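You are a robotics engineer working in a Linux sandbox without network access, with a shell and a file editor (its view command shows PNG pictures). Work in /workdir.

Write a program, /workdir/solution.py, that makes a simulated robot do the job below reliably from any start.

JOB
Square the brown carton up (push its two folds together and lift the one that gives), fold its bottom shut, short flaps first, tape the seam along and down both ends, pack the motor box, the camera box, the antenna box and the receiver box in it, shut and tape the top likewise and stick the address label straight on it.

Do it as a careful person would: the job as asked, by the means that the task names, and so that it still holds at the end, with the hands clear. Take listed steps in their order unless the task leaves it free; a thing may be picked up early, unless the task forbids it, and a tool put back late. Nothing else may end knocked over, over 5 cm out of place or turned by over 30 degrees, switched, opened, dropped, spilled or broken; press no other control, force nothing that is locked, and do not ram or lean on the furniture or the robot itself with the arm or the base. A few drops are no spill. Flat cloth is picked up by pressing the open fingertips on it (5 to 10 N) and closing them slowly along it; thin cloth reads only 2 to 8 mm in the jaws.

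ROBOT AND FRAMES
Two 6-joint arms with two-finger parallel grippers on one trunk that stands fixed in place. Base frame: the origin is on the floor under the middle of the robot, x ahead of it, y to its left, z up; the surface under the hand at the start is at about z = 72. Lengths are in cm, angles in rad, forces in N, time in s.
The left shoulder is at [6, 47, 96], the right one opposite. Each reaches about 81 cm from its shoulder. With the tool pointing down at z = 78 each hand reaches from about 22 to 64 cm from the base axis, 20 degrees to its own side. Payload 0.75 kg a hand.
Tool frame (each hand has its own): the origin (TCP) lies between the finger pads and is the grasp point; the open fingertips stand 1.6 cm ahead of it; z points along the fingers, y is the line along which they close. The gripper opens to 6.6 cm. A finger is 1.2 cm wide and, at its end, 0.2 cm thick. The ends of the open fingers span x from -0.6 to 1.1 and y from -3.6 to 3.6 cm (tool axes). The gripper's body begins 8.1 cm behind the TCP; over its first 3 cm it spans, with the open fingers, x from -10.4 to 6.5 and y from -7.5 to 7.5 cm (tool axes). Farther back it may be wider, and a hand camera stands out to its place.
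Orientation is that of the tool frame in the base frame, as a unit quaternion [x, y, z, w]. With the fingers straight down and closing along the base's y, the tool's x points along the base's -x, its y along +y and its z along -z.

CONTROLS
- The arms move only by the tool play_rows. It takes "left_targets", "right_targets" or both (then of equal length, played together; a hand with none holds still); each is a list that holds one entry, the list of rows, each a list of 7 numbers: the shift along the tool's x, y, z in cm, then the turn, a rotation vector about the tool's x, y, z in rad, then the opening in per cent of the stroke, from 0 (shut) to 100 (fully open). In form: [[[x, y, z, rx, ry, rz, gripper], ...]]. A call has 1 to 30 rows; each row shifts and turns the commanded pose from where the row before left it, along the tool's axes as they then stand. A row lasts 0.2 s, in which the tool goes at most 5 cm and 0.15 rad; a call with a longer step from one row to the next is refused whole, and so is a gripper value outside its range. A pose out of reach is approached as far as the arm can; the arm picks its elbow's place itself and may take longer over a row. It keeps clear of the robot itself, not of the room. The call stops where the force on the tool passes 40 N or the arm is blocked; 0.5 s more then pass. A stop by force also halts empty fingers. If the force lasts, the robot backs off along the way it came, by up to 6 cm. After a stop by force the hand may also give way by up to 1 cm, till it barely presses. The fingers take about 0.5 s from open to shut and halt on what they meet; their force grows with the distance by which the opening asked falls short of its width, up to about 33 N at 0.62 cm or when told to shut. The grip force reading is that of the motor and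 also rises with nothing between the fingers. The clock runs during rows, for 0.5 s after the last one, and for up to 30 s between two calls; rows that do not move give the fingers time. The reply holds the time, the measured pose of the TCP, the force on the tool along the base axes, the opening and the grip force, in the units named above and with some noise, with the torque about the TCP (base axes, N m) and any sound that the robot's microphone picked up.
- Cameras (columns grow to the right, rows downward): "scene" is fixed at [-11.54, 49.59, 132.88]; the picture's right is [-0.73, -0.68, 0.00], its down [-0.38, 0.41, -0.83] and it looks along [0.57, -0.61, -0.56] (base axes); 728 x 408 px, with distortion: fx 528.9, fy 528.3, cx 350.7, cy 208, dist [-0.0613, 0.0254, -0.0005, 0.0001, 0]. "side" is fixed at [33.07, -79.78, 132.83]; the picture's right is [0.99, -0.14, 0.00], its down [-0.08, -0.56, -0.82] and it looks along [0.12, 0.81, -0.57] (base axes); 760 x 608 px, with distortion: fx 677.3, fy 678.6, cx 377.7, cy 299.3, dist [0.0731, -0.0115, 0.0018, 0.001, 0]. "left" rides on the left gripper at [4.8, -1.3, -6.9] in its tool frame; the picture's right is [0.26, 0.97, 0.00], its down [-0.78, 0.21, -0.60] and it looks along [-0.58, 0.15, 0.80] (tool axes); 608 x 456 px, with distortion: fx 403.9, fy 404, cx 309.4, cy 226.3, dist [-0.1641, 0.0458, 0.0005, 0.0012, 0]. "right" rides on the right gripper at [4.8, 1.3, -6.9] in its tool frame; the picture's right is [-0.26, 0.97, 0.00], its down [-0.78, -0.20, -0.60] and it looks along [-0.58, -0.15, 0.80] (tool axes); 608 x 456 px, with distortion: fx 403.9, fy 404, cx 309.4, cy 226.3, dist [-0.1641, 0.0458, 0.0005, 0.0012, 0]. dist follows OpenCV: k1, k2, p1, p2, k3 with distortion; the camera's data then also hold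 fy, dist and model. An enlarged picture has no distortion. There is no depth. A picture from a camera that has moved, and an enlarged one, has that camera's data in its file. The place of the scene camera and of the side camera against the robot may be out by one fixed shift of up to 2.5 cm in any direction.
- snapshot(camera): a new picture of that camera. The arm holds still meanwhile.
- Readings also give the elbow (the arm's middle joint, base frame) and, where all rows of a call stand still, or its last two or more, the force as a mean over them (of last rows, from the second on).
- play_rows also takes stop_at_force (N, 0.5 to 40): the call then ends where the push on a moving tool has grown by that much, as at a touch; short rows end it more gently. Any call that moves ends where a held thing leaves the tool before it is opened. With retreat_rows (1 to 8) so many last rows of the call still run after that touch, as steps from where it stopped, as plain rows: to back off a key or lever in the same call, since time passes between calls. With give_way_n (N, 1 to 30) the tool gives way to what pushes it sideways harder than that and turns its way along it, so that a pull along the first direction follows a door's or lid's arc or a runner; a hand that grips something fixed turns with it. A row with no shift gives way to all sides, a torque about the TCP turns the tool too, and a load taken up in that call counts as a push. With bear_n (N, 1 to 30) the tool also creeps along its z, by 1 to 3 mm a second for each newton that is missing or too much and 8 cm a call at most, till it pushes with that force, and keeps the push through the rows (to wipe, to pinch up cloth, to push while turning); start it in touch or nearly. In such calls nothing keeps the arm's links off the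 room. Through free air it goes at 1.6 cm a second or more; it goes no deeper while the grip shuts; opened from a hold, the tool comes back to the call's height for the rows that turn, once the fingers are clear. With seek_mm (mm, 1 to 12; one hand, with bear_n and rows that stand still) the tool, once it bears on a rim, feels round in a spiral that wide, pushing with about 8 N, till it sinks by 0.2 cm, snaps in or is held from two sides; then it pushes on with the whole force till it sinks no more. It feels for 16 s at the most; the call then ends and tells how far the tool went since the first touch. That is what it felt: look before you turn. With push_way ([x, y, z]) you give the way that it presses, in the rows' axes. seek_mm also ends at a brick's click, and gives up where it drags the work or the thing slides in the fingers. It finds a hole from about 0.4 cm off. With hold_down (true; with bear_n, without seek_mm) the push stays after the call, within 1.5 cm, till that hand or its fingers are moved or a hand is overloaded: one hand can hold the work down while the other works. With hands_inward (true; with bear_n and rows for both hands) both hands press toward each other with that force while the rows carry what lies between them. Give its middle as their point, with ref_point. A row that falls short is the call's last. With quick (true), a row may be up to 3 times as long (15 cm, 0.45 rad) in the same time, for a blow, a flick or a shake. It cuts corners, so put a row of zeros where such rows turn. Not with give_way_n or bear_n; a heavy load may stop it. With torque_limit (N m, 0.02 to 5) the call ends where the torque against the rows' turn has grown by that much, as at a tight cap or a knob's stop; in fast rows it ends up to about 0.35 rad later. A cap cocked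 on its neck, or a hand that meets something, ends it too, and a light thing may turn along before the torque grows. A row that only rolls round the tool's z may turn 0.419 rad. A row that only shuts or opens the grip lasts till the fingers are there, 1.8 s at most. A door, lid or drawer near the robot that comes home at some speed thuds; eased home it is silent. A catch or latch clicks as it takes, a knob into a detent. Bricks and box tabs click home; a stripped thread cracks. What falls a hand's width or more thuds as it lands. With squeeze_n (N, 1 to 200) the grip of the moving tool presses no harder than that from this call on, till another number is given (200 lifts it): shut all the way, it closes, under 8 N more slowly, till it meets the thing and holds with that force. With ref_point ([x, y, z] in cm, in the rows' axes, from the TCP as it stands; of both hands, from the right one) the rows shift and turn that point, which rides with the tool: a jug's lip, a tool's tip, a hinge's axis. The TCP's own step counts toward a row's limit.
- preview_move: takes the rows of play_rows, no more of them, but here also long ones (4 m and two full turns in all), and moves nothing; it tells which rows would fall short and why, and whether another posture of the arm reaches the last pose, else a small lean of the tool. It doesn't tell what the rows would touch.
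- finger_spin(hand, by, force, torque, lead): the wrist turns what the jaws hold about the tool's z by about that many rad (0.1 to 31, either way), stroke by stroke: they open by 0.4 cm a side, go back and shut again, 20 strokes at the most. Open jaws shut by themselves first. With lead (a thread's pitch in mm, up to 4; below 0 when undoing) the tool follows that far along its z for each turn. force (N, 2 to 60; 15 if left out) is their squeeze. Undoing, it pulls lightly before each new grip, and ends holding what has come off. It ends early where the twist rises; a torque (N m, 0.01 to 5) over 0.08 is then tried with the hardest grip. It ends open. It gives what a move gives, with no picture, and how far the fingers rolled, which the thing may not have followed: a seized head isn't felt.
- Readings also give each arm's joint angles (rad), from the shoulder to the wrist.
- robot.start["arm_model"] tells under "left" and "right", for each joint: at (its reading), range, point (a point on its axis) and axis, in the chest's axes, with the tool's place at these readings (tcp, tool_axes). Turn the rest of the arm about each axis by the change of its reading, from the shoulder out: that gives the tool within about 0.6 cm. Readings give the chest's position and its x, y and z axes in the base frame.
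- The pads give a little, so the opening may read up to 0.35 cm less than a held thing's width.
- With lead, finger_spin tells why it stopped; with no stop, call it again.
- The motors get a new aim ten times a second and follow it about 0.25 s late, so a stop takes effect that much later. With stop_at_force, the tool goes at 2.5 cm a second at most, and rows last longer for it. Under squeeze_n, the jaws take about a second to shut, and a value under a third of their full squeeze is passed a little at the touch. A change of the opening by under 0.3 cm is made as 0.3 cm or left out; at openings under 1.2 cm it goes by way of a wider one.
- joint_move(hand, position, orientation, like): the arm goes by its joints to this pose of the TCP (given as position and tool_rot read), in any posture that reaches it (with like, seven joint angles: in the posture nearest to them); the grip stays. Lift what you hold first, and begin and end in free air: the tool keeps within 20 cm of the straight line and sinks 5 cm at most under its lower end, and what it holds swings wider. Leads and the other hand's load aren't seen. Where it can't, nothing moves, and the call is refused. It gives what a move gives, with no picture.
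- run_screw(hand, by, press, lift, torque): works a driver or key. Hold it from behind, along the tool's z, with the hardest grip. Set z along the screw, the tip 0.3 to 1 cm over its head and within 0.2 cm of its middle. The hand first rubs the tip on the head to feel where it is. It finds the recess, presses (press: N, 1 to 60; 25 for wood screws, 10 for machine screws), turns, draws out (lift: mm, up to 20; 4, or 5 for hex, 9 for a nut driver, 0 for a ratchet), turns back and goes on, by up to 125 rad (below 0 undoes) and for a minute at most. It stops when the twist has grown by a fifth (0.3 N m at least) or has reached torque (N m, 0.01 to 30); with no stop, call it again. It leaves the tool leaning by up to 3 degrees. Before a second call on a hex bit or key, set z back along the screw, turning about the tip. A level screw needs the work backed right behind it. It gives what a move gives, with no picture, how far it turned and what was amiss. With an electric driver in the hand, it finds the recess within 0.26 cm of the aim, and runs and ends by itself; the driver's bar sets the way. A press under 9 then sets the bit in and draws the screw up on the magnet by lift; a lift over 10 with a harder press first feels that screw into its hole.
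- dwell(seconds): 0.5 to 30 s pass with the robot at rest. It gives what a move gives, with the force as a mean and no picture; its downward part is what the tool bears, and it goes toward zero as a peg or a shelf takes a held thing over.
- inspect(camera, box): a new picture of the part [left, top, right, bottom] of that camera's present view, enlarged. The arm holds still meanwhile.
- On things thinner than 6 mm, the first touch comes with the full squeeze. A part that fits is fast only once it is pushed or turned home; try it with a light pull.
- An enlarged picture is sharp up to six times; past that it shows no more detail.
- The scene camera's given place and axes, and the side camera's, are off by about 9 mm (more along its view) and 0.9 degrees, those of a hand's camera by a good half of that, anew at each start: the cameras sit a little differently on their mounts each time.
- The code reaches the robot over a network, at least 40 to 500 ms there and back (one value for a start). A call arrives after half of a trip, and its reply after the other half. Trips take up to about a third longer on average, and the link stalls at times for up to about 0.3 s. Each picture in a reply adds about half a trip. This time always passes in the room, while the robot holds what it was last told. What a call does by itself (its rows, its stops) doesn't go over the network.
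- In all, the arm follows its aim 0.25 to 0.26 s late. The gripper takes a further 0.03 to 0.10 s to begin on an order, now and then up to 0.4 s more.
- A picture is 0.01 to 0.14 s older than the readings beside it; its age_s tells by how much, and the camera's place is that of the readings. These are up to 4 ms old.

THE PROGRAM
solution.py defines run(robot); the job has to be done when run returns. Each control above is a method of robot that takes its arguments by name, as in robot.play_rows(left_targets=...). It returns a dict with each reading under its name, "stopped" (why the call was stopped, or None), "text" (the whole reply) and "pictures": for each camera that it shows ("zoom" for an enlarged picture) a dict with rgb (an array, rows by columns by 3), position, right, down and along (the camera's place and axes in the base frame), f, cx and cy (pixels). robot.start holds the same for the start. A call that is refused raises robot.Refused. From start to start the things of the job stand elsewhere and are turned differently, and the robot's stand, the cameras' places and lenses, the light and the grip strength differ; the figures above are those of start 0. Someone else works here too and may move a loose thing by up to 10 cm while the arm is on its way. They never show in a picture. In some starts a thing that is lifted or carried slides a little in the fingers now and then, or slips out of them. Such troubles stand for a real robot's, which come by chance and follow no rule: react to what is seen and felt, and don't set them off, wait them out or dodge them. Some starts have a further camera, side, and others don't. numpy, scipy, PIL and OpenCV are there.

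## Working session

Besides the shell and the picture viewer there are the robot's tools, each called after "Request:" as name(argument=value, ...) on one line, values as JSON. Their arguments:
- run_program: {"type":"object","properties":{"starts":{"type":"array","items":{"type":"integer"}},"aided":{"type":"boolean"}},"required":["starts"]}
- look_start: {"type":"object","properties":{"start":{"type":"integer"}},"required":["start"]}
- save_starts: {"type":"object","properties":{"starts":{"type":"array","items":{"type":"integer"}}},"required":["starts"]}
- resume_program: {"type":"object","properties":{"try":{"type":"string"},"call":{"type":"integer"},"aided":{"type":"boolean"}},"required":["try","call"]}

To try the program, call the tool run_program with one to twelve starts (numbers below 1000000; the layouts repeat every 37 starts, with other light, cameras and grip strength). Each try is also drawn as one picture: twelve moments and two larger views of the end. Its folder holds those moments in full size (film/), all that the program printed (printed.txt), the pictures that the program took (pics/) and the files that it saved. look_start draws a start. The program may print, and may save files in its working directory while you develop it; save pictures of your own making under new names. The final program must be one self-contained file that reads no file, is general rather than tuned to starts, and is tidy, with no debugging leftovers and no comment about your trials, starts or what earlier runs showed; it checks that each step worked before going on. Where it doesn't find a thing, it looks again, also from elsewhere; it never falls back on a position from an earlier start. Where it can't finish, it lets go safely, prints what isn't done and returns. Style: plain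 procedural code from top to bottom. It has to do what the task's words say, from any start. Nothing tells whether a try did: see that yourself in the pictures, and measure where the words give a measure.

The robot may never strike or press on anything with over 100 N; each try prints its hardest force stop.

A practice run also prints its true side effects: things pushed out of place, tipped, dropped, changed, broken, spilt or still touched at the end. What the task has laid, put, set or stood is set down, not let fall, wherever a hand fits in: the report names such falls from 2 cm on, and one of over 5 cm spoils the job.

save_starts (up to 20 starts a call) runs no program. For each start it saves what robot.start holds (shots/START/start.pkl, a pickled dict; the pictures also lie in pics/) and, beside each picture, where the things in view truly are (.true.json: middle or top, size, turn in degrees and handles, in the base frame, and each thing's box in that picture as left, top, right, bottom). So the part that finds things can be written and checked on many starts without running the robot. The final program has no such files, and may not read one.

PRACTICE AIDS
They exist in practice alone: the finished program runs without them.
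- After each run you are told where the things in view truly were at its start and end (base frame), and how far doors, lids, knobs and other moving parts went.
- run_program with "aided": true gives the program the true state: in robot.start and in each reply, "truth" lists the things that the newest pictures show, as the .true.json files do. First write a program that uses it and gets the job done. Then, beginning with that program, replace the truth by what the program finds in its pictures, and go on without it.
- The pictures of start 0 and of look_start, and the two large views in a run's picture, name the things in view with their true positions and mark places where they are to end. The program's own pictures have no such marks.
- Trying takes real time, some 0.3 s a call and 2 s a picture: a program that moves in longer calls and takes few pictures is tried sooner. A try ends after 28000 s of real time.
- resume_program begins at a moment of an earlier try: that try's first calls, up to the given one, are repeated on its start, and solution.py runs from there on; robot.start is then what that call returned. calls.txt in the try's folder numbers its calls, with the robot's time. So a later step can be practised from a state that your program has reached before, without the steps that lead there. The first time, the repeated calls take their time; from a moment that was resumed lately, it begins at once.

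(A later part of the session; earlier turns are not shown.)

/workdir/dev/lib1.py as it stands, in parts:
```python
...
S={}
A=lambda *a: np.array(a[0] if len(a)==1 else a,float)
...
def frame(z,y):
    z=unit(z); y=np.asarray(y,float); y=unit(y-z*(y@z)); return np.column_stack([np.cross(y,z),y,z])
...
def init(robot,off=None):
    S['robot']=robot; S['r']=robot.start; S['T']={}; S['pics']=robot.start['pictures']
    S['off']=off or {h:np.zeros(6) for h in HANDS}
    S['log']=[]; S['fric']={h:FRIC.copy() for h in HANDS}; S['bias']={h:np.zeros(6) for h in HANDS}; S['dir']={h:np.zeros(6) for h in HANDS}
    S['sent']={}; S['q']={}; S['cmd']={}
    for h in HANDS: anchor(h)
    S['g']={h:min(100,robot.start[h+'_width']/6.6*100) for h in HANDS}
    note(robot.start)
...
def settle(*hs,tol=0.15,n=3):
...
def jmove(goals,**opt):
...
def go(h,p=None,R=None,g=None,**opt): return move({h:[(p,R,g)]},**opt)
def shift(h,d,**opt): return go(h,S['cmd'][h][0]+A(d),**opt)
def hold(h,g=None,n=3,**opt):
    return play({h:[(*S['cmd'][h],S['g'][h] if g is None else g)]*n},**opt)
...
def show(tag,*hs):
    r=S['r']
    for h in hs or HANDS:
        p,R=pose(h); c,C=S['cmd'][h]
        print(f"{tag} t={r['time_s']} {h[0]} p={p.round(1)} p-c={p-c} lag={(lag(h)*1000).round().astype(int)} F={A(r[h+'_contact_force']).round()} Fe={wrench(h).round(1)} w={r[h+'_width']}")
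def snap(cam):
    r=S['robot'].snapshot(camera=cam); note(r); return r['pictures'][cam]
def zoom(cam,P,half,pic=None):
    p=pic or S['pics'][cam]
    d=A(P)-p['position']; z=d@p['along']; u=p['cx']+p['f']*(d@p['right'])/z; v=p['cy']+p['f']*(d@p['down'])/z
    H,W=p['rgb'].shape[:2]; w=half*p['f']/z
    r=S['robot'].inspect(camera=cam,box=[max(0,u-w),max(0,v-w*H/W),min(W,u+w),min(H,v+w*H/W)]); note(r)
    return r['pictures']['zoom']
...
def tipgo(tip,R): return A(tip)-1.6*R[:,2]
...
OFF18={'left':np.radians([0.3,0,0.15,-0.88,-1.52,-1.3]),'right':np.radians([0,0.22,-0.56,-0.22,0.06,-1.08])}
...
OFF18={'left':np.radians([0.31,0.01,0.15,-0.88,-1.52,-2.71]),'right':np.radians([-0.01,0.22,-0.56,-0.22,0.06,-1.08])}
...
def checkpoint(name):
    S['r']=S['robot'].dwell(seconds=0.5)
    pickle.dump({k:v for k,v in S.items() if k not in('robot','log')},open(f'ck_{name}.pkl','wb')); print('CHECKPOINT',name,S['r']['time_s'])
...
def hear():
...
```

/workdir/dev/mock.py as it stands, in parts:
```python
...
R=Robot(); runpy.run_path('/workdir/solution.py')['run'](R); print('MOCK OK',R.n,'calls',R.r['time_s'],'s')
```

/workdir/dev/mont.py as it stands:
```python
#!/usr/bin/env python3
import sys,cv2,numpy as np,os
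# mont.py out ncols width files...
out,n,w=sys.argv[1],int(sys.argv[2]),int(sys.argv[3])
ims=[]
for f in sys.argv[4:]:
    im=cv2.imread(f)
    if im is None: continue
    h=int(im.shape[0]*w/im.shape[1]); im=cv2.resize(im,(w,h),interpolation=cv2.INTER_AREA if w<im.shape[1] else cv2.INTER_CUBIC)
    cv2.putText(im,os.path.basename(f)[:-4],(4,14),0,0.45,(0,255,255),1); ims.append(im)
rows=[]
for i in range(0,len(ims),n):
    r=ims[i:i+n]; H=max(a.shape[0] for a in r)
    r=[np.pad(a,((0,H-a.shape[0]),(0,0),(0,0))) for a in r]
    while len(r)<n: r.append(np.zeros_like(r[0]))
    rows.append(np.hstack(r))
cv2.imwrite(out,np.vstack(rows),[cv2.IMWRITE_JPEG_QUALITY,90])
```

```bash
cd /workdir; cat dev/lib1.py
```

```text
import numpy as np, cv2, json, pickle, re
from scipy.spatial.transform import Rotation as Rot
np.set_printoptions(precision=2,suppress=True,linewidth=200)
HANDS=('left','right')
S={}
A=lambda *a: np.array(a[0] if len(a)==1 else a,float)
Z=A(0,0,1)
def unit(v):
    v=np.asarray(v,float); return v/np.linalg.norm(v)
def frame(z,y):
    z=unit(z); y=np.asarray(y,float); y=unit(y-z*(y@z)); return np.column_stack([np.cross(y,z),y,z])
def rot(axis,deg): return Rot.from_rotvec(unit(axis)*np.radians(deg)).as_matrix()
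def rvec(R): return Rot.from_matrix(R).as_rotvec()
FRIC=A(0.001,0.0115,0.0095,0.004,0.0065,0.002)
KP=A(66,250,290,25,100,5)
def read_pose(h,r=None):
    r=r or S['r']; return A(r[h+'_position']),Rot.from_quat(r[h+'_tool_rot']).as_matrix()
def read_q(h,r=None):
    q=joints(h,r); p,R=read_pose(h,r); P,Q=fk(h,q); J=jac(h,q); J=J*A(1,1,1,20,20,20)[:,None]
    e=np.r_[p-P,20*rvec(R@Q.T)]
    return q+np.linalg.solve(J.T@J+4*np.eye(6),J.T@e)
def pose(h,r=None): return fk(h,read_q(h,r)+S['off'][h])
def init(robot,off=None):
    S['robot']=robot; S['r']=robot.start; S['T']={}; S['pics']=robot.start['pictures']
    S['off']=off or {h:np.zeros(6) for h in HANDS}
    S['log']=[]; S['fric']={h:FRIC.copy() for h in HANDS}; S['bias']={h:np.zeros(6) for h in HANDS}; S['dir']={h:np.zeros(6) for h in HANDS}
    S['sent']={}; S['q']={}; S['cmd']={}
    for h in HANDS: anchor(h)
    S['g']={h:min(100,robot.start[h+'_width']/6.6*100) for h in HANDS}
    note(robot.start)
def anchor(h):
    S['sent'][h]=read_pose(h); S['q'][h]=read_q(h)+S['off'][h]; S['cmd'][h]=fk(h,S['q'][h]); S['dir'][h]=np.zeros(6)
def note(r):
    for t in r.get('truth') or []: S['T'][t['name']]=t
def interp(a,b,v=3,w=0.12,n=None):
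    (p0,R0,g0),(p1,R1,g1)=a,b
    rv=rvec(R0.T@R1)
    n=n or int(max(np.linalg.norm(p1-p0)/v,np.linalg.norm(rv)/w))+1
    return [(p0+(p1-p0)*k/n,R0@Rot.from_rotvec(rv*k/n).as_matrix(),g1) for k in range(1,n+1)]
def steps(a,b,v,w): return len(interp(a,b,v,w))
class Unreachable(Exception): pass
def play(paths,learn=False,**opt):
    n=max(len(p) for p in paths.values()); Q={}
    for h,path in paths.items():
        q=S['q'][h]; Q[h]=[]
        for p,R,g in path+[path[-1]]*(n-len(path)):
            q=ik(h,p,R,q)
            if margin(q)<0: raise Unreachable(f'{h} {p} {R[:,2]} {q}')
            Q[h].append((q,g))
    return play_q(Q,learn,**opt)
def play_q(Q,learn=False,F=None,Fs=None,**opt):
    n=max(len(x) for x in Q.values()); i=0; again=0; F0=dict(S.setdefault('F',{h:np.zeros(3) for h in HANDS})); F={**F0,**(F or {})}
    for h in HANDS:
        if h not in Q and not opt: Q={**Q,h:[(S['q'][h],S['g'][h])]*n}; S['dir'][h]=np.zeros(6)
    while i<n:
        kw={}; m=min(30,n-i)
        for h in Q:
            rows=[]
            for j,(q,g) in enumerate(Q[h][i:i+30]):
                S['dir'][h]=np.clip(S['dir'][h]+(q-S['q'][h])/0.002,-1,1); S['q'][h]=q
                S['F'][h]=A(Fs[i+j][h]) if Fs and h in Fs[i+j] else F0[h]+(A(F[h])-F0[h])*(i+j+1)/n
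                p,R=fk(h,q-S['off'][h]+S['bias'][h]+S['fric'][h]*S['dir'][h]+jac_at(h,q,S.get('at',{}).get(h)).T@S['F'][h]/100/KP); p0,R0=S['sent'][h]
                d=R0.T@(p-p0); r=rvec(R0.T@R); k=min(1,4.9/max(np.linalg.norm(d),1e-6),0.148/max(np.linalg.norm(r),1e-6))
                rows.append([float(x) for x in list(k*d)+list(k*r)+[g]]); S['sent'][h]=(p0+R0@d*k,R0@Rot.from_rotvec(k*r).as_matrix())
            S['cmd'][h]=fk(h,q); S['g'][h]=g; kw[h+'_targets']=[rows]
        r=S['r']=S['robot'].play_rows(**kw,**opt)
        S['log'].append(dict(r={k:v for k,v in r.items() if k not in('pictures','text')},sent=dict(S['sent']),q=dict(S['q']),dir=dict(S['dir'])))
        if r['stopped']:
            print('  stopped:',r['stopped'])
            for h in HANDS: anchor(h)
            if 'held thing' in r['stopped'] and again<4:
                again+=1; i+=int(re.search(r'row (\d+)',r['stopped'])[1])-1; continue
            S['F']={h:np.zeros(3) for h in HANDS}
            return r
        i+=m
    if learn:
        for h in Q:
            adapt(h,0.6)
    return r
def adapt(h,gain):
    d=S['dir'][h]; e=gain*lag(h)*(np.abs(d)>0.9)
    S['bias'][h]=np.clip(S['bias'][h]+0.65*e,-0.05,0.05); S['fric'][h]=np.clip(S['fric'][h]+0.35*e*d,0.4*FRIC,2*FRIC+0.006)
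def lag(h): return S['q'][h]-read_q(h)-S['off'][h]
def settle(*hs,tol=0.15,n=3):
    for k in range(n):
        todo=[h for h in hs if np.linalg.norm(pose(h)[0]-S['cmd'][h][0])>tol or np.abs(lag(h)).max()>0.015]
        if not todo: return
        Q={}
        for h in todo:
            e=lag(h); d=S['dir'][h]
            adapt(h,0.8)
            S['dir'][h]=np.where(np.abs(e)>0.0015,np.sign(e),0.0); Q[h]=[(S['q'][h],S['g'][h])]
        play_q(Q)
def move(ways,v=3,w=0.11,**opt):
    "ways: hand -> list of (p,R,g) waypoints (None keeps); equal lengths are synchronised"
    cur={h:(*S['cmd'][h],S['g'][h]) for h in ways}; paths={h:[] for h in ways}
    for k in range(max(len(x) for x in ways.values())):
        nxt={}
        for h in ways:
            t=ways[h][min(k,len(ways[h])-1)]
            nxt[h]=tuple(c if x is None else (A(x) if j==0 else x) for j,(c,x) in enumerate(zip(cur[h],t)))
        n=max(steps(cur[h],nxt[h],v,w) for h in ways)
        for h in ways: paths[h]+=interp(cur[h],nxt[h],n=n)
        cur=nxt
    return play(paths,**opt)
def jmove(goals,**opt):
    Q={}; tq={}
    for h,(p,R,g) in goals.items():
        tq[h]=ik(h,p,R)
        if margin(tq[h])<0: raise Unreachable(f'{h} {p} {R[:,2]} {tq[h]}')
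    n=2
    while True:
        Q={h:[(S['q'][h]+(tq[h]-S['q'][h])*k/n,S['g'][h] if goals[h][2] is None else goals[h][2]) for k in range(n+1)] for h in goals}
        F=[[fk(h,q) for q,g in Q[h]] for h in goals]
        worst=max(max(np.linalg.norm(a[0]-b[0])/3.5,np.linalg.norm(rvec(a[1].T@b[1]))/0.11) for f in F for a,b in zip(f,f[1:]))
        if worst<=1: return play_q({h:Q[h][1:] for h in Q},**opt)
        n=int(n*worst)+1
def go(h,p=None,R=None,g=None,**opt): return move({h:[(p,R,g)]},**opt)
def shift(h,d,**opt): return go(h,S['cmd'][h][0]+A(d),**opt)
def hold(h,g=None,n=3,**opt):
    return play({h:[(*S['cmd'][h],S['g'][h] if g is None else g)]*n},**opt)
def wrench(h):
    J=jac(h,S['q'][h]); J[:3]/=100
    return -np.linalg.lstsq(J[:3].T/KP[:,None]/(FRIC[:,None]+0.002),lag(h)/(FRIC+0.002),rcond=None)[0]
def show(tag,*hs):
    r=S['r']
    for h in hs or HANDS:
        p,R=pose(h); c,C=S['cmd'][h]
        print(f"{tag} t={r['time_s']} {h[0]} p={p.round(1)} p-c={p-c} lag={(lag(h)*1000).round().astype(int)} F={A(r[h+'_contact_force']).round()} Fe={wrench(h).round(1)} w={r[h+'_width']}")
def snap(cam):
    r=S['robot'].snapshot(camera=cam); note(r); return r['pictures'][cam]
def zoom(cam,P,half,pic=None):
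    p=pic or S['pics'][cam]
    d=A(P)-p['position']; z=d@p['along']; u=p['cx']+p['f']*(d@p['right'])/z; v=p['cy']+p['f']*(d@p['down'])/z
    H,W=p['rgb'].shape[:2]; w=half*p['f']/z
    r=S['robot'].inspect(camera=cam,box=[max(0,u-w),max(0,v-w*H/W),min(W,u+w),min(H,v+w*H/W)]); note(r)
    return r['pictures']['zoom']
def angles():
    T=S['T']; ab={'left':'L','right':'R','front':'F','back':'B','bottom':'b','top':'t','wall':'W','flap':''}
    c=T.get('brown carton',{})
    print('   carton',c.get('centre'),c.get('yaw'),c.get('tilt'),' '.join(''.join(ab[w] for w in n.split()[2:])+'=%g'%t['now'] for n,t in sorted(T.items()) if 'now' in t and n.startswith('brown')))
def tipgo(tip,R): return A(tip)-1.6*R[:,2]
def look(cam='side'):
    snap(cam); angles()
SIDE={'left':-1.0,'right':1.0}
QLO=A(-3.054,-1.815,0.035,-3.054,-1.833,-3.054); QHI=A(3.054,1.222,3.107,3.054,2.199,3.054)
M0=A([[0,0,1],[0,1,0],[-1,0,0]])
def rx(a): c,s=np.cos(a),np.sin(a); return A([[1,0,0],[0,c,-s],[0,s,c]])
def ry(a): c,s=np.cos(a),np.sin(a); return A([[c,0,s],[0,1,0],[-s,0,c]])
def rz(a): c,s=np.cos(a),np.sin(a); return A([[c,-s,0],[s,c,0],[0,0,1]])
L1,L2,L3,KINK=30.58,30.0,19.98,0.1962
def joints(h,r=None): return A((r or S['r'])[h+'_joint angles'])[[0,1,3,4,5,6]]
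def chain(h,q):
    s=SIDE[h]; sh=A(6,-47*s,96); R1=rz(s*q[0])
    el=sh+R1@ry(q[1]+KINK)@A(0,0,L1); R3=R1@ry(q[1]+q[2]-np.pi/2)
    wr=el+L2*R3[:,0]; R4=R3@rx(s*q[3]); R6=R4@ry(q[4])@rx(s*q[5])
    return wr+L3*R6[:,0],R6@M0,[sh,sh,el,wr,wr,wr],[s*Z,R1[:,1],R1[:,1],s*R3[:,0],R4[:,1],s*R6[:,0]]
def fk(h,q): return chain(h,q)[:2]
def jac(h,q):
    p,R,pts,ax=chain(h,q)
    return np.column_stack([np.r_[np.cross(a,p-o),a] for o,a in zip(pts,ax)])
def ik(h,p,R,near=None):
    s=SIDE[h]; w=A(p)-L3*R[:,2]-A(6,-47*s,96); d=np.linalg.norm(w)
    if d>L1+L2-0.05 or d<8: return None
    az=np.arctan2(w[1],w[0]); rad=np.hypot(w[0],w[1])
    a=np.arctan2(rad,w[2])-np.arccos((L1**2+d*d-L2**2)/(2*L1*d))
    b=np.arctan2(L1*np.cos(a)-w[2],rad-L1*np.sin(a))
    W=(rz(az)@ry(b)).T@R@M0.T
    q5=np.arccos(np.clip(W[0,0],-1,1)); q4=np.arctan2(W[1,0],-W[2,0]); q6=np.arctan2(W[0,1],W[0,2])
    wrap=lambda x:(x+np.pi)%(2*np.pi)-np.pi
    sols=[A(s*az,a-KINK,b-a+KINK+np.pi/2,s*wrap(q4+k),f*q5,s*wrap(q6+k)) for k,f in ((0,1),(np.pi,-1))]
    if near is None: return sols[0]
    for q in sols: q[[3,5]]=near[[3,5]]+wrap(q[[3,5]]-near[[3,5]])
    return min(sols,key=lambda q:np.abs(q-near).sum())
def margin(q): return -1 if q is None else float(np.minimum(q-QLO,QHI-q).min())
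CAMP={'left':A(4.8,-1.3,-6.9),'right':A(4.8,1.3,-6.9)}
CAMA={'left':unit([-0.58,0.15,0.8]),'right':unit([-0.58,-0.15,0.8])}

OFF18={'left':np.radians([0.3,0,0.15,-0.88,-1.52,-1.3]),'right':np.radians([0,0.22,-0.56,-0.22,0.06,-1.08])}

MOUNT18={'left':A(0.6,-0.58,-0.68,0.32,1.34,-1.86),'right':A(-0.55,-0.12,0.53,0.03,-0.3,0)}
OFF18={'left':np.radians([0.31,0.01,0.15,-0.88,-1.52,-2.71]),'right':np.radians([-0.01,0.22,-0.56,-0.22,0.06,-1.08])}
def camR(p): return np.column_stack([p['right'],p['down'],p['along']])
def true_pic(h,p,r=None,mount=None):
    m=(mount or MOUNT18)[h]; p0,R0=read_pose(h,r); p1,R1=pose(h,r); p=dict(p)
    p['position']=p1+R1@(R0.T@(p['position']-p0)+m[:3]); R=R1@R0.T@camR(p)@Rot.from_rotvec(np.radians(m[3:])).as_matrix()
    p['right'],p['down'],p['along']=R.T; return p
def proj(P,p):
    d=(A(P)-p['position'])@camR(p); x=d[...,:2]/np.maximum(d[...,2:],1e-3); k=p.get('dist')
    if k is not None:
        r2=np.minimum((x**2).sum(-1,keepdims=True),4); xy=x[...,:1]*x[...,1:]
        x=x*(1+k[0]*r2+k[1]*r2**2)+2*xy*[k[2],k[3]]+(r2+2*x**2)*[k[3],k[2]]
    return x*[p['f'],p.get('fy',p['f'])]+[p['cx'],p['cy']]
def ortho(p,o,ex,ey,w,h,s=20):
    i,j=np.meshgrid(np.arange(int(w*s))/s,np.arange(int(h*s))/s)
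    q=proj(A(o)+i[...,None]*ex+j[...,None]*ey,p).astype('f4')
    return cv2.remap(p['rgb'],q[...,0],q[...,1],cv2.INTER_CUBIC)
def checkpoint(name):
    S['r']=S['robot'].dwell(seconds=0.5)
    pickle.dump({k:v for k,v in S.items() if k not in('robot','log')},open(f'ck_{name}.pkl','wb')); print('CHECKPOINT',name,S['r']['time_s'])
def restore(robot,path):
    S.update(pickle.load(open('/workdir/runs/'+path,'rb'))); S['robot']=robot; S['log']=[]
    if 'pics' not in S: S['pics']=pickle.load(open('/workdir/shots/18/start.pkl','rb'))['pictures']
def run(robot):
    try: main(robot)
    finally: pickle.dump(S['log'],open('log.pkl','wb'))
def gun(tag=''):
    t=S['T']['red tape gun']; print('  gun',tag,t['centre'],t['yaw'],t['tilt'],t['handles'],t['foot_top_z'])
def aim(h,tgt,al,d,y=(0,1,0),g=100):
    C=frame(CAMA[h],[0,1,0]); R=frame(al,y)@C.T
    return A(tgt)-unit(al)*d-R@CAMP[h],R,g
def rest(*a,**k): return S['robot'].dwell(*a,**k)
def carton():
    c=S['T']['brown carton']; a=np.radians(c['yaw']); u=A(np.cos(a),np.sin(a),0); o=A(c['centre']); o[2]=72
    return o,u,np.cross(Z,u)
def wall(): return S['T']['brown carton left wall']['now']

def truth_box():
    T=S['T']; g=lambda n:A(T['brown carton'+n]['centre'])
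    return g
def standing():
    T=S['T']; a=A(T['brown carton left wall']['centre']); b=A(T['brown carton right wall']['centre']); u=b-a; u[2]=0; u=unit(u)
    return (a+b)/2,u,np.cross(Z,u)
def both(lst,**k): return move({h:[x[h] for x in lst] for h in HANDS},**k)
def follow(pts,Fs=None,**k):
    "pts: list of {h:(p,R,g)}; Fs: list of {h:F}; one row each"
    Q={h:[] for h in pts[0]}
    for h in Q:
        q=S['q'][h]
        for i,x in enumerate(pts):
            q=ik(h,x[h][0],x[h][1],q)
            if margin(q)<0: raise Unreachable(f'{h} {x[h][0]} {x[h][1][:,2]} {q}')
            Q[h].append((q,x[h][2]))
    return play_q(Q,Fs=Fs,**k)
ROLLER=A(-0.5,-3.45,25.7)
def gunpose(P,u,lean,pitch=0):
    v=np.cross(Z,u); R=rot(v,lean)@frame(-Z,-u)
    return A(P)-R@ROLLER,R@ry(np.radians(pitch)),None
def say():
    t=S['r']['text']
    for l in t.split('\n'):
        if re.search('sound|heard|micro',l): print('   ',l[:200])
def news():
    k=S.setdefault('known',set())
    for n,t in S['T'].items():
        if n not in k and 'tape' in n and n!='red tape gun': print('   NEW',t)
        k.add(n)

def jac_at(h,q,at=None):
    p,R,pts,ax=chain(h,q); p=p if at is None else p+R@at
    return np.column_stack([np.cross(a,p-o) for o,a in zip(pts,ax)])
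def roller_truth(u):
    t=S['T']['red tape gun']; c=A(t['centre']); d=c-A(t['handles'][0]); v=np.cross(Z,u)
    lean=np.degrees(np.arctan2(-d@u,-d[2]))-10.6; R=rot(v,lean)
    return c+R@(-14.4*Z+5.05*u)+v*(d@v)*14.4/8.55,lean
def hear():
    rb=S['robot']
    if getattr(rb,'_wrapped',0): return
    class W:
        _wrapped=1
        def __getattr__(s,n):
            f=getattr(rb,n)
            if not callable(f): return f
            def g(**k):
                r=f(**k)
                for l in r.get('text','').split('\n'):
                    if l.startswith('heard'): print('   ',r['time_s'],l[:100])
                return r
            return g
    S['robot']=W()
def say(): pass
def box3():
    for n in [n for n in S['T'] if n.startswith('brown')]: S['T'][n]['old']=1
    snap('side'); snap('scene'); T=S['T']; g=lambda n:A(T['brown carton'+n]['centre'])
    old=[n for n in ('',' back wall',' left wall',' right wall') if 'old' in T['brown carton'+n]]
    M=(g('')+g(' back wall'))/2 if '' not in old and ' back wall' not in old else (g(' left wall')+g(' right wall'))/2
    u=unit(g(' right wall')-M if ' right wall' not in old else M-g(' left wall')); w=unit(g(' back wall')-M if ' back wall' not in old else M-g(''))
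    angles(); print('   M',M,'u',u,'w',w,'old',old); return M,u,w
def tips(M,n,half,gap=0,roll=0,t=40):
    out={}; az=np.degrees(np.arctan2(n[1],n[0]))
    for h in HANDS:
        s=SIDE[h]; a=np.radians(90+(0.2 if s<0 else 0.5)*(az-90)); d=s*A(np.cos(a),np.sin(a),0)
        z=d*np.cos(np.radians(t))-Z*np.sin(np.radians(t)); R=frame(z,np.cross(Z,d)); R=R if R[2,0]<0 else R@rz(np.pi)
        R=R@rz(np.radians(s*roll))
        out[h]=(tipgo(M-s*(half+0.3+gap)*n,R),R,0)
    return out
def azv(a): return A(np.cos(np.radians(a)),np.sin(np.radians(a)),0)
def squeeze(n,f): return {'left':-f*n,'right':f*n}
```

Request:
resume_program(try="043_start18", call=302, aided=true)

```text
start 18: the program ran to its end; ended at 585 s after 83 calls; force stops 1, the hardest at 42 N; side effects: ct motor is still touched; ct camera is still touched; ct receiver is still touched; picture: runs/045_start18/film.png
truly, at the start (base frame, cm): brown carton middle [41.5, -1.5, 72.2], turned -90.0 degrees; motor box middle [36.5, 33.3, 74.0], turned 87.0 degrees; brown carton inside top [37.0, -1.5, 79.8], turned -90.0 degrees; camera box middle [29.5, 20.0, 73.8], turned -96.0 degrees; antenna box middle [44.6, 27.9, 73.4], turned 112.0 degrees; receiver box middle [38.5, 18.8, 73.2], turned -4.0 degrees; address label middle [51.8, 27.0, 79.5], turned -90.0 degrees; brown carton left bottom flap middle [33.0, 2.0, 72.8], turned to 0.0 degrees (shut 90.0, open 0.0); label feeder middle [55.6, 27.0, 75.7], turned -90.0 degrees; brown carton front bottom flap middle [32.6, -1.5, 72.2], turned to 0.0 degrees (shut 90.0, open 0.0); brown carton left wall middle [41.5, 2.0, 72.8], turned to 2.0 degrees (shut 90.0, open 0.0); brown carton back bottom flap middle [32.6, -16.5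, 73.1], turned to 0.0 degrees (shut 90.0, open 0.0); brown carton back wall middle [41.5, -16.5, 73.1], turned to 178.0 degrees (shut 90.0, open 0.0); brown carton left top flap middle [50.0, 2.0, 72.8], turned to 0.0 degrees (shut 90.0, open 0.0); brown carton front top flap middle [50.4, -1.5, 72.2], turned to 0.0 degrees (shut 90.0, open 0.0); brown carton back top flap middle [50.4, -16.5, 73.1], turned to 0.0 degrees (shut 90.0, open 0.0)
truly, at the end (base frame, cm): brown carton middle [46.1, -10.4, 84.6], turned 89.0 degrees; motor box middle [-1.5, 9.8, 85.3], turned 2.0 degrees; brown carton inside top [38.4, -10.3, 89.1], turned 89.0 degrees; camera box middle [9.7, 9.9, 85.1], turned -180.0 degrees; antenna box middle [45.5, 28.6, 73.4], turned 103.0 degrees; receiver box middle [9.9, 19.8, 84.5], turned 0.0 degrees; address label middle [47.7, 25.7, 77.8], turned -91.0 degrees; brown carton left bottom flap middle [38.5, -17.4, 88.6], turned to 100.3 degrees (shut 90.0, open 0.0); brown carton left wall middle [38.3, -21.2, 84.6], turned to 87.6 degrees (shut 90.0, open 0.0); brown carton front bottom flap middle [42.3, -10.4, 89.9], turned to 87.0 degrees (shut 90.0, open 0.0); brown carton back bottom flap middle [34.6, -9.7, 89.9], turned to 87.1 degrees (shut 90.0, open 0.0); brown carton left top flap middle [38.3, -21.2, 76.1], turned to 0.0 degrees (shut 90.0, open 0.0); label feeder middle [55.6, 27.0, 75.7], turned -90.0 degrees; brown carton back wall middle [30.8, -9.6, 84.6], turned to 92.4 degrees (shut 90.0, open 0.0); brown carton right wall middle [38.5, 1.2, 84.6], turned to 87.6 degrees (shut 90.0, open 0.0); brown carton right bottom flap middle [38.4, -2.6, 88.9], turned to 96.8 degrees (shut 90.0, open 0.0)
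truly, parts that move: brown carton left bottom flap turns from 90 (shut) to 0 (open) degrees: 0 at the start, 0 to 100.3 on the way, 100.3 at the end; brown carton front bottom flap turns from 90 (shut) to 0 (open) degrees: 0 at the start, 0 to 87 on the way, 87 at the end; brown carton left wall turns from 90 (shut) to 0 (open) degrees: 2 at the start, 2 to 87.6 on the way, 87.6 at the end; brown carton back bottom flap turns from 90 (shut) to 0 (open) degrees: 0 at the start, 0 to 87.1 on the way, 87.1 at the end; brown carton back wall turns from 90 (shut) to 0 (open) degrees: 178 at the start, 92.4 to 178 on the way, 92.4 at the end; brown carton left top flap turns from 90 (shut) to 0 (open) degrees: 0 at the start, 0 to 0 on the way, 0 at the end; brown carton front top flap turns from 90 (shut) to 0 (open) degrees: 0 at the start, 0 to 0 on the way, 0 at the end; brown carton back top flap turns from 90 (shut) to 0 (open) degrees: 0 at the start, 0 to 4.7 on the way, 4.7 at the end
, 'foot_top_z': [72.0, 74.8]}
  stopped: stopped in row 5 (left hand): the force on the tool passed its limit at 42 N (the readings are from after the stop); the commanded pose is now the measured one
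grip t=513.1 l p=[44.8 26.8 76.3] p-c=[ 0.16 -1.15  1.35] lag=[-16  29   5 -20  -7  14] F=[-8.  1. 20.] Fe=[-4.8 -0.6 18.1] w=0.0
set t=522.2 l p=[-1.  19.9 86.1] p-c=[ 0.02 -0.07  0.06] lag=[ -4   1   2  10   0 -11] F=[-1. -2.  5.] Fe=[-0.   0.1  1.4] w=0.0
[45.5, 28.6, 73.4]
{'name': 'motor box', 'centre': [36.5, 33.3, 74.0], 'size': [5.2, 5.2, 4.0], 'yaw': 87.0, 'tilt': 0, 'foot_top_z': [72.0, 76.0]}
grip t=538.2 l p=[36.4 33.4 75.7] p-c=[-0.1   0.05  0.06] lag=[-2  3 -3  6 -2  7] F=[-2.  1.  5.] Fe=[-1.2  0.4  2.1] w=5.04
set t=548.9 l p=[-1.   9.9 87.1] p-c=[ 0.01 -0.07  0.55] lag=[ 1 14  1  0 -5  2] F=[-0.  4. 17.] Fe=[0.6 2.7 8.5] w=5.04
[-1.5, 9.8, 85.3]
CHECKPOINT parked 554.5
{'name': 'address label', 'centre': [47.7, 25.7, 77.8], 'size': [6.0, 9.0, 0.0], 'yaw': -91.0, 'tilt': 42, 'foot_top_z': [74.8, 80.8]}
pinch t=570.7 l p=[43.2 25.7 78.2] p-c=[ 0.08 -0.08  0.  ] lag=[ 2  2  2  4  5 -2] F=[-0. -2.  3.] Fe=[ 1.7 -0.6 -2.2] w=0.0
CHECKPOINT pinch 573.1
pull t=574.7 l p=[41.3 25.9 79. ] p-c=[0.12 0.09 0.05] lag=[ 2 -1  4 -7 -2 -4] F=[  4.  -3. -12.] Fe=[-0.9  0.9  1.1] w=0.0
{'name': 'address label', 'centre': [47.7, 25.7, 77.8], 'size': [6.0, 9.0, 0.0], 'yaw': -91.0, 'tilt': 42, 'foot_top_z': [74.8, 80.8]}
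pull t=576.8 l p=[39.3 25.9 79.7] p-c=[0.14 0.05 0.05] lag=[ 2 -2  5 -4 -4 -5] F=[  4.  -4. -12.] Fe=[-0.2  0.6  1.6] w=0.0
{'name': 'address label', 'centre': [47.7, 25.7, 77.8], 'size': [6.0, 9.0, 0.0], 'yaw': -91.0, 'tilt': 42, 'foot_top_z': [74.8, 80.8]}
pull t=579.0 l p=[37.3 26.  80.5] p-c=[0.11 0.11 0.14] lag=[ 2  3  2 -7 -1 -3] F=[  3.  -5. -12.] Fe=[-0.7  0.9  1.1] w=0.0
{'name': 'address label', 'centre': [47.7, 25.7, 77.8], 'size': [6.0, 9.0, 0.0], 'yaw': -91.0, 'tilt': 42, 'foot_top_z': [74.8, 80.8]}
pull t=581.0 l p=[35.4 26.1 81.2] p-c=[0.26 0.17 0.19] lag=[ 8  2  3 -4 -5 -4] F=[  5.  -4. -11.] Fe=[1.8 0.5 2. ] w=0.0
{'name': 'address label', 'centre': [47.7, 25.7, 77.8], 'size': [6.0, 9.0, 0.0], 'yaw': -91.0, 'tilt': 42, 'foot_top_z': [74.8, 80.8]}
pull t=582.9 l p=[34.8 26.3 81.7] p-c=[ 1.67  0.32 -0.  ] lag=[ 65 -11  26  41  -7  -2] F=[ 8. -3. -8.] Fe=[28.  -5.9 -5.3] w=0.0
{'name': 'address label', 'centre': [47.7, 25.7, 77.8], 'size': [6.0, 9.0, 0.0], 'yaw': -91.0, 'tilt': 42, 'foot_top_z': [74.8, 80.8]}
CHECKPOINT label 585.2
```

View /workdir/runs/045_start18/film.png

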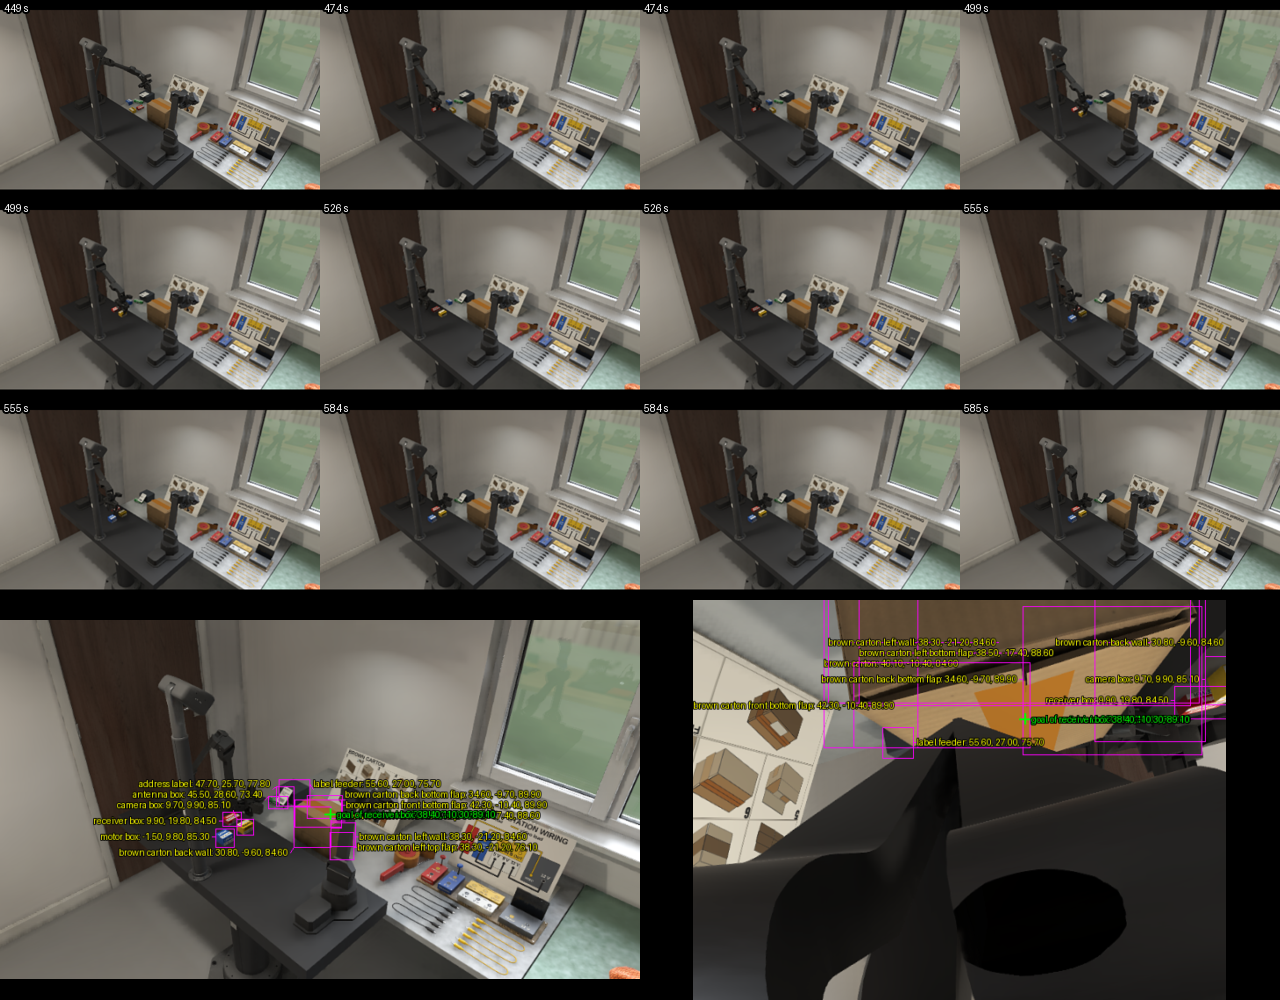

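```bash
cd /workdir; head -40 runs/045_start18/printed.txt; ls runs/045_start18/pics | grep png | tail -40
```

```text
{'name': 'receiver box', 'centre': [38.5, 18.8, 73.2], 'size': [6.6, 4.4, 2.4], 'yaw': -4.0, 'tilt': 0, 'foot_top_z': [72.0, 74.4]}
grip t=465.8 l p=[38.6 18.8 74.8] p-c=[0.11 0.04 0.03] lag=[ 2  2 -2  3  5 -5] F=[-3.  4.  5.] Fe=[ 1.6 -1.  -1.1] w=4.26
set t=473.6 l p=[10.  19.9 86.1] p-c=[ 0.04 -0.07  0.33] lag=[-2  9  3  5 -8 -4] F=[-1.  2. 19.] Fe=[-0.6  3.9 10.8] w=4.26
[9.9, 19.8, 84.5]
{'name': 'camera box', 'centre': [29.5, 20.0, 73.8], 'size': [5.6, 4.4, 3.6], 'yaw': -96.0, 'tilt': 0, 'foot_top_z': [72.0, 75.6]}
grip t=488.1 l p=[29.5 20.  75.3] p-c=[-0.02  0.05 -0.07] lag=[ 0 -2  0  0  0 -5] F=[1. 0. 5.] Fe=[ 0.1 -0.  -1.2] w=4.33
set t=498.7 l p=[10.1 10.  86.7] p-c=[ 0.12 -0.04  0.31] lag=[ 2  6  4  3 -7  5] F=[ 1. -0. 13.] Fe=[0.  3.1 6.1] w=4.33
[9.7, 9.9, 85.1]
{'name': 'antenna box', 'centre': [44.6, 27.9, 73.4], 'size': [9.2, 3.8, 2.8], 'yaw': 112.0, 'tilt': 0, 'foot_top_z': [72.0, 74.8]}
  stopped: stopped in row 5 (left hand): the force on the tool passed its limit at 42 N (the readings are from after the stop); the commanded pose is now the measured one
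grip t=513.1 l p=[44.8 26.8 76.3] p-c=[ 0.16 -1.15  1.35] lag=[-16  29   5 -20  -7  14] F=[-8.  1. 20.] Fe=[-4.8 -0.6 18.1] w=0.0
set t=522.2 l p=[-1.  19.9 86.1] p-c=[ 0.02 -0.07  0.06] lag=[ -4   1   2  10   0 -11] F=[-1. -2.  5.] Fe=[-0.   0.1  1.4] w=0.0
[45.5, 28.6, 73.4]
{'name': 'motor box', 'centre': [36.5, 33.3, 74.0], 'size': [5.2, 5.2, 4.0], 'yaw': 87.0, 'tilt': 0, 'foot_top_z': [72.0, 76.0]}
grip t=538.2 l p=[36.4 33.4 75.7] p-c=[-0.1   0.05  0.06] lag=[-2  3 -3  6 -2  7] F=[-2.  1.  5.] Fe=[-1.2  0.4  2.1] w=5.04
set t=548.9 l p=[-1.   9.9 87.1] p-c=[ 0.01 -0.07  0.55] lag=[ 1 14  1  0 -5  2] F=[-0.  4. 17.] Fe=[0.6 2.7 8.5] w=5.04
[-1.5, 9.8, 85.3]
CHECKPOINT parked 554.5
{'name': 'address label', 'centre': [47.7, 25.7, 77.8], 'size': [6.0, 9.0, 0.0], 'yaw': -91.0, 'tilt': 42, 'foot_top_z': [74.8, 80.8]}
pinch t=570.7 l p=[43.2 25.7 78.2] p-c=[ 0.08 -0.08  0.  ] lag=[ 2  2  2  4  5 -2] F=[-0. -2.  3.] Fe=[ 1.7 -0.6 -2.2] w=0.0
CHECKPOINT pinch 573.1
pull t=574.7 l p=[41.3 25.9 79. ] p-c=[0.12 0.09 0.05] lag=[ 2 -1  4 -7 -2 -4] F=[  4.  -3. -12.] Fe=[-0.9  0.9  1.1] w=0.0
{'name': 'address label', 'centre': [47.7, 25.7, 77.8], 'size': [6.0, 9.0, 0.0], 'yaw': -91.0, 'tilt': 42, 'foot_top_z': [74.8, 80.8]}
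pull t=576.8 l p=[39.3 25.9 79.7] p-c=[0.14 0.05 0.05] lag=[ 2 -2  5 -4 -4 -5] F=[  4.  -4. -12.] Fe=[-0.2  0.6  1.6] w=0.0
{'name': 'address label', 'centre': [47.7, 25.7, 77.8], 'size': [6.0, 9.0, 0.0], 'yaw': -91.0, 'tilt': 42, 'foot_top_z': [74.8, 80.8]}
pull t=579.0 l p=[37.3 26.  80.5] p-c=[0.11 0.11 0.14] lag=[ 2  3  2 -7 -1 -3] F=[  3.  -5. -12.] Fe=[-0.7  0.9  1.1] w=0.0
{'name': 'address label', 'centre': [47.7, 25.7, 77.8], 'size': [6.0, 9.0, 0.0], 'yaw': -91.0, 'tilt': 42, 'foot_top_z': [74.8, 80.8]}
pull t=581.0 l p=[35.4 26.1 81.2] p-c=[0.26 0.17 0.19] lag=[ 8  2  3 -4 -5 -4] F=[  5.  -4. -11.] Fe=[1.8 0.5 2. ] w=0.0
{'name': 'address label', 'centre': [47.7, 25.7, 77.8], 'size': [6.0, 9.0, 0.0], 'yaw': -91.0, 'tilt': 42, 'foot_top_z': [74.8, 80.8]}
pull t=582.9 l p=[34.8 26.3 81.7] p-c=[ 1.67  0.32 -0.  ] lag=[ 65 -11  26  41  -7  -2] F=[ 8. -3. -8.] Fe=[28.  -5.9 -5.3] w=0.0
{'name': 'address label', 'centre': [47.7, 25.7, 77.8], 'size': [6.0, 9.0, 0.0], 'yaw': -91.0, 'tilt': 42, 'foot_top_z': [74.8, 80.8]}
CHECKPOINT label 585.2
366_left.png
380_left.png
395_left.png
407_left.png
422_left.png
427_left.png
431_left.png
434_zoom.png
436_zoom.png
437_left.png
440_zoom.png
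442_zoom.png
444_zoom.png
446_zoom.png
448_zoom.png
449_left.png
```

```bash
cd /workdir; P=runs/045_start18/pics; python3 dev/mont.py v/a.jpg 3 520 $P/427_left.png $P/431_left.png $P/434_zoom.png $P/436_zoom.png $P/448_zoom.png $P/449_left.png; cat dev/geo.py; cat dev/mock.py
```

```text
import numpy as np
from scipy.spatial import cKDTree
import lib1 as L
def box(x,y,z,s=1.0):
    g=[np.linspace(a,b,max(2,int((b-a)/s)+2)) for a,b in (x,y,z)]
    return np.stack(np.meshgrid(*g,indexing='ij'),-1).reshape(-1,3)
def hand(h,w):
    P=[]
    for d in np.arange(0,9.4,0.6):
        hx=0.55+0.33*d if d<7.3 else 2
        for s in (1,-1):
            for y in (w/2+0.09*d,w/2+min(0.15+0.36*d,2.55)):
                for x in np.linspace(-hx,hx,4): P.append((x,s*y,1.6-d))
    P=[np.array(P),box((-2,2),(-7.5,7.5),(-10.3,-7.7),1.3),box((3.5,6.5),(L.SIDE[h]*1.3-1.2,L.SIDE[h]*1.3+1.2),(-9,-7.3),1.3),box((-12,-6.5),(-2.3,2.3),(-14,-9.3),1.5),box((-4.3,1.7),(-3,3),(-17.4,-9),1.5),box((-2,2),(-2.5,2.5),(-22,-17),1.7)]
    return np.vstack(P)
_c={}
def cloud(h,q,w,extra=None):
    k=(h,round(w*2)/2)
    if k not in _c: _c[k]=hand(*k)
    p,R,pts,ax=L.chain(h,q); X=_c[k] if extra is None else np.vstack([_c[k],extra])
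    out=[p+X@R.T]; el,wr=pts[2],pts[3]; F=L.frame(wr-el,ax[1])
    out.append(el+box((-2.5,2.5),(-2.8,2.8),(-3,30),2.5)@F.T)
    return np.vstack(out)
def gun_cloud(grip=-9.4):
    "tool frame, z along the gun, y = gun v"
    a=np.linspace(0,6.28,28); P=[]
    for x in (-2.9,0,2.9):
        P+=[(x,1+5.35*np.sin(t),3.85+5.35*np.cos(t)) for t in a]+[(x,-5.05+1.2*np.sin(t),14.4+1.2*np.cos(t)) for t in a[::3]]+[(x,-4.3-0.2*k,6+k) for k in range(8)]
    P=np.vstack([P,box((-1.8,1.8),(-2.7,-0.5),(-14.9,-2))]); return P-(0,-1.6,grip)
def gap(a,b): return cKDTree(a).query(b)[0].min()
#!/usr/bin/env python3
"kinematic dry run: mock.py START [ck.pkl]"
import sys,os,runpy,pickle,json,glob,copy,numpy as np
from scipy.spatial.transform import Rotation as Rot
sys.path.insert(0,'/workdir/dev'); import lib1 as L, geo
s=sys.argv[1]; os.chdir('/tmp')
class Refused(Exception): pass
class Robot:
    Refused=Refused
    def __init__(s_):
        s_.start=pickle.load(open(f'/workdir/shots/{s}/start.pkl','rb'))
        s_.start['truth']=[t for f in glob.glob(f'/workdir/shots/{s}/pics/*.true.json') for t in json.load(open(f))['things']]+[{"name": "red tape gun", "centre": [43.9,-42.8, 74.9], "size": [30.7, 12.5, 5.8], "yaw": 5.0, "tilt": 0, "handles": [[34.5, -43.2, 74.9]]}]
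        s_.r={k:v for k,v in s_.start.items() if k not in('pictures','truth')}; s_.r['pictures']={}; s_.P={h:L.read_pose(h,s_.r) for h in L.HANDS}; s_.n=0
        if len(sys.argv)>2:
            c=pickle.load(open('/workdir/runs/'+sys.argv[2],'rb')); s_.r=c['r']; s_.P=dict(c['sent'])
    def play_rows(s_,**kw):
        r=s_.r=copy.deepcopy(s_.r); s_.n+=1; tr={h:[(L.joints(h,r),r[h+'_width'])] for h in L.HANDS}
        for h in L.HANDS:
            rows=kw.get(h+'_targets')
            if not rows: continue
            p,R=s_.P[h]; q=L.joints(h,r); assert len(rows[0])<=30
            for x in rows[0]:
                x=np.array(x); assert np.linalg.norm(x[:3])<=5 and (np.linalg.norm(x[3:6])<=0.15 or np.linalg.norm(x[3:5])<1e-6 and abs(x[5])<0.419),x
                p=p+R@x[:3]; R=R@Rot.from_rotvec(x[3:6]).as_matrix(); q2=L.ik(h,p,R,q)
                if q2 is None: print('MOCK: out of reach',h,p); continue
                if np.abs(q2-q).max()>0.35: print('MOCK: joint jump',h,q,q2)
                q=q2; tr[h].append((q,x[6]*.066))
            s_.P[h]=(p,R); r[h+'_position']=list(p); r[h+'_tool_rot']=list(Rot.from_matrix(R).as_quat()); r[h+'_joint angles']=list(np.insert(q,2,0)); r[h+'_width']=x[6]*.066
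            n=len(rows[0])
        worst=[99,99,99]
        for i in range(1,n+1):
            C={h:geo.cloud(h,*tr[h][min(i,len(tr[h])-1)],extra=geo.gun_cloud() if h=='right' and os.environ.get('GUN') else None) for h in L.HANDS}; X=np.vstack(list(C.values()))
            worst=np.minimum(worst,[geo.gap(*C.values()),X[:,2].min()-72,(np.hypot(np.maximum(X[:,0]-20,0),np.maximum(X[:,2]-83,0))).min()])
        if worst[0]<2.5 or worst[1]<0.3 or worst[2]<1.5 or os.environ.get('ALL'): print('MOCK: call',s_.n,'arms/table/platform',worst.round(1))
        r['time_s']=round(r['time_s']+0.2*n+0.6,1); return r
    def snapshot(s_,camera): return dict(s_.r,truth=s_.fake(),pictures={camera:s_.start['pictures'][camera]})
    def inspect(s_,camera,box): return dict(s_.r,pictures={'zoom':s_.start['pictures'][camera]})
    def fake(s_):
        f=os.environ.get('FAKE'); s_.k=getattr(s_,'k',-1)+1
        return runpy.run_path(f)['fake'](s_) if f else []
    def dwell(s_,seconds): return s_.r
R=Robot(); runpy.run_path('/workdir/solution.py')['run'](R); print('MOCK OK',R.n,'calls',R.r['time_s'],'s')
```

View /workdir/v/a.jpg

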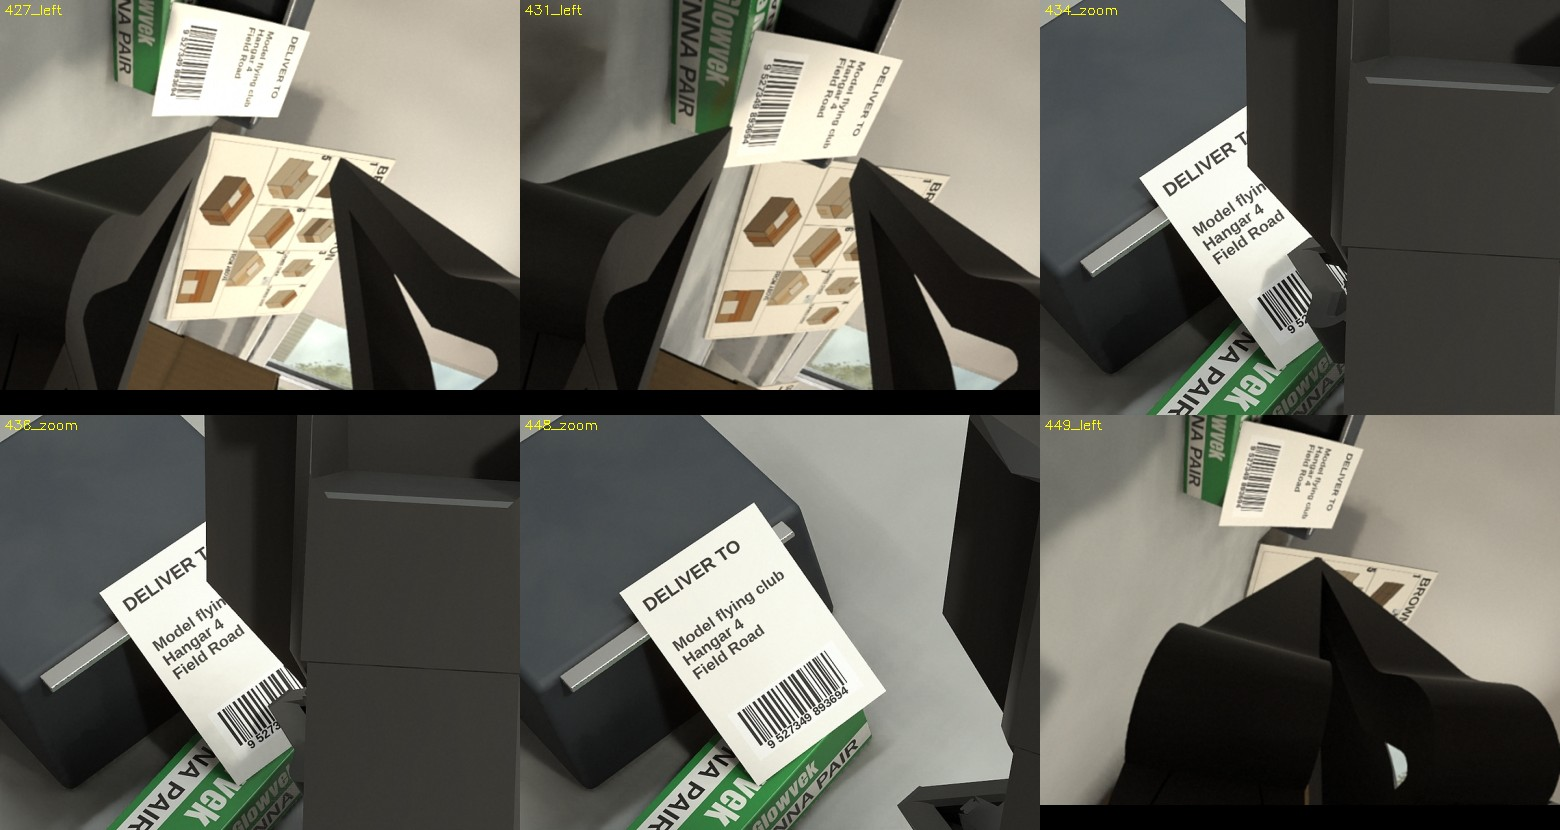

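```bash
cd /workdir; grep -n -E "^ *39[3-7]" runs/045_start18/calls.txt; cat > dev/e34.py <<'E'
def main(robot):
    c0=pickle.load(open('/workdir/runs/043_start18/ck_turned.pkl','rb'))
    init(robot,OFF18); S['T']=c0['T']; S['pics']=c0['pics']; S['at']={}; hear(); S['g']['right']=0
    for k,name in ((2,'antenna box'),(3,'motor box')):
        t=S['T'][name]; print(t); a=np.radians(t['yaw']); y=A(-np.sin(a),np.cos(a),0); y*=np.sign(y[1]) or 1; e=A(np.cos(a),np.sin(a),0); c=A(t['centre']); h=t['size'][2]; g=100; R=frame(-Z,y); R2=frame(-Z,(0,1,0))
        if k==2: c=c+2.5*e+0.5*Z; g=75; R1=frame(-Z-0.45*e,y); R2=R2@R.T@R1; R=R1
        jmove({'left':(tipgo(c-18*R[:,2],R),R,g)},learn=True); go('left',tipgo(c-5*R[:,2],R),learn=True); settle('left'); go('left',tipgo(c,R),v=1); hold('left',0,4); show('grip','left')
        shift('left',A(-4,0,1)); shift('left',15*Z); P=A(10-11*(k//2),20-10*(k%2),83.4+c[2]-72)
        jmove({'left':(tipgo(P+7*Z,R2),R2,0)},learn=True); go('left',tipgo(P+1.5*Z,R2),learn=True); settle('left'); go('left',tipgo(P,R2),v=0.5); show('set','left'); hold('left',100,3); shift('left',7*Z); snap('left'); print(S['T'][name]['centre'])
    checkpoint('parked')
    t=S['T']['address label']; print(t); c=A(t['centre']); a=np.radians(t['yaw']+90); d=A(np.cos(a),np.sin(a),0)
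    b=np.radians(13); R=frame(d*np.cos(b)-Z*np.sin(b),Z); 
    tip=c-3.0*d
    jmove({'left':(A(34,24,98),frame(d-Z,Z+d),60)}); go('left',tipgo(tip-4*d+5*Z,R),R,40,learn=True); snap('left'); go('left',tipgo(tip-3*d,R),R,learn=True); settle('left'); snap('left')
    go('left',tipgo(tip,R),v=0.7); settle('left'); zoom('side',c,10); hold('left',0,5); show('pinch','left'); zoom('side',c,10); snap('left')
    checkpoint('pinch')
    for k in range(4):
        shift('left',-1*d+1.5*Z,v=0.7); show('pull','left'); zoom('side',c,10); print(S['T']['address label'])
    snap('left')
    checkpoint('label')
E
dev/b dev/lib1.py dev/e34.py; python3 dev/mock.py 18 2>&1 | grep -i -E "mock|error|unreach"
```

```text
01:54:46
MOCK OK 41 calls 62.4 s
```

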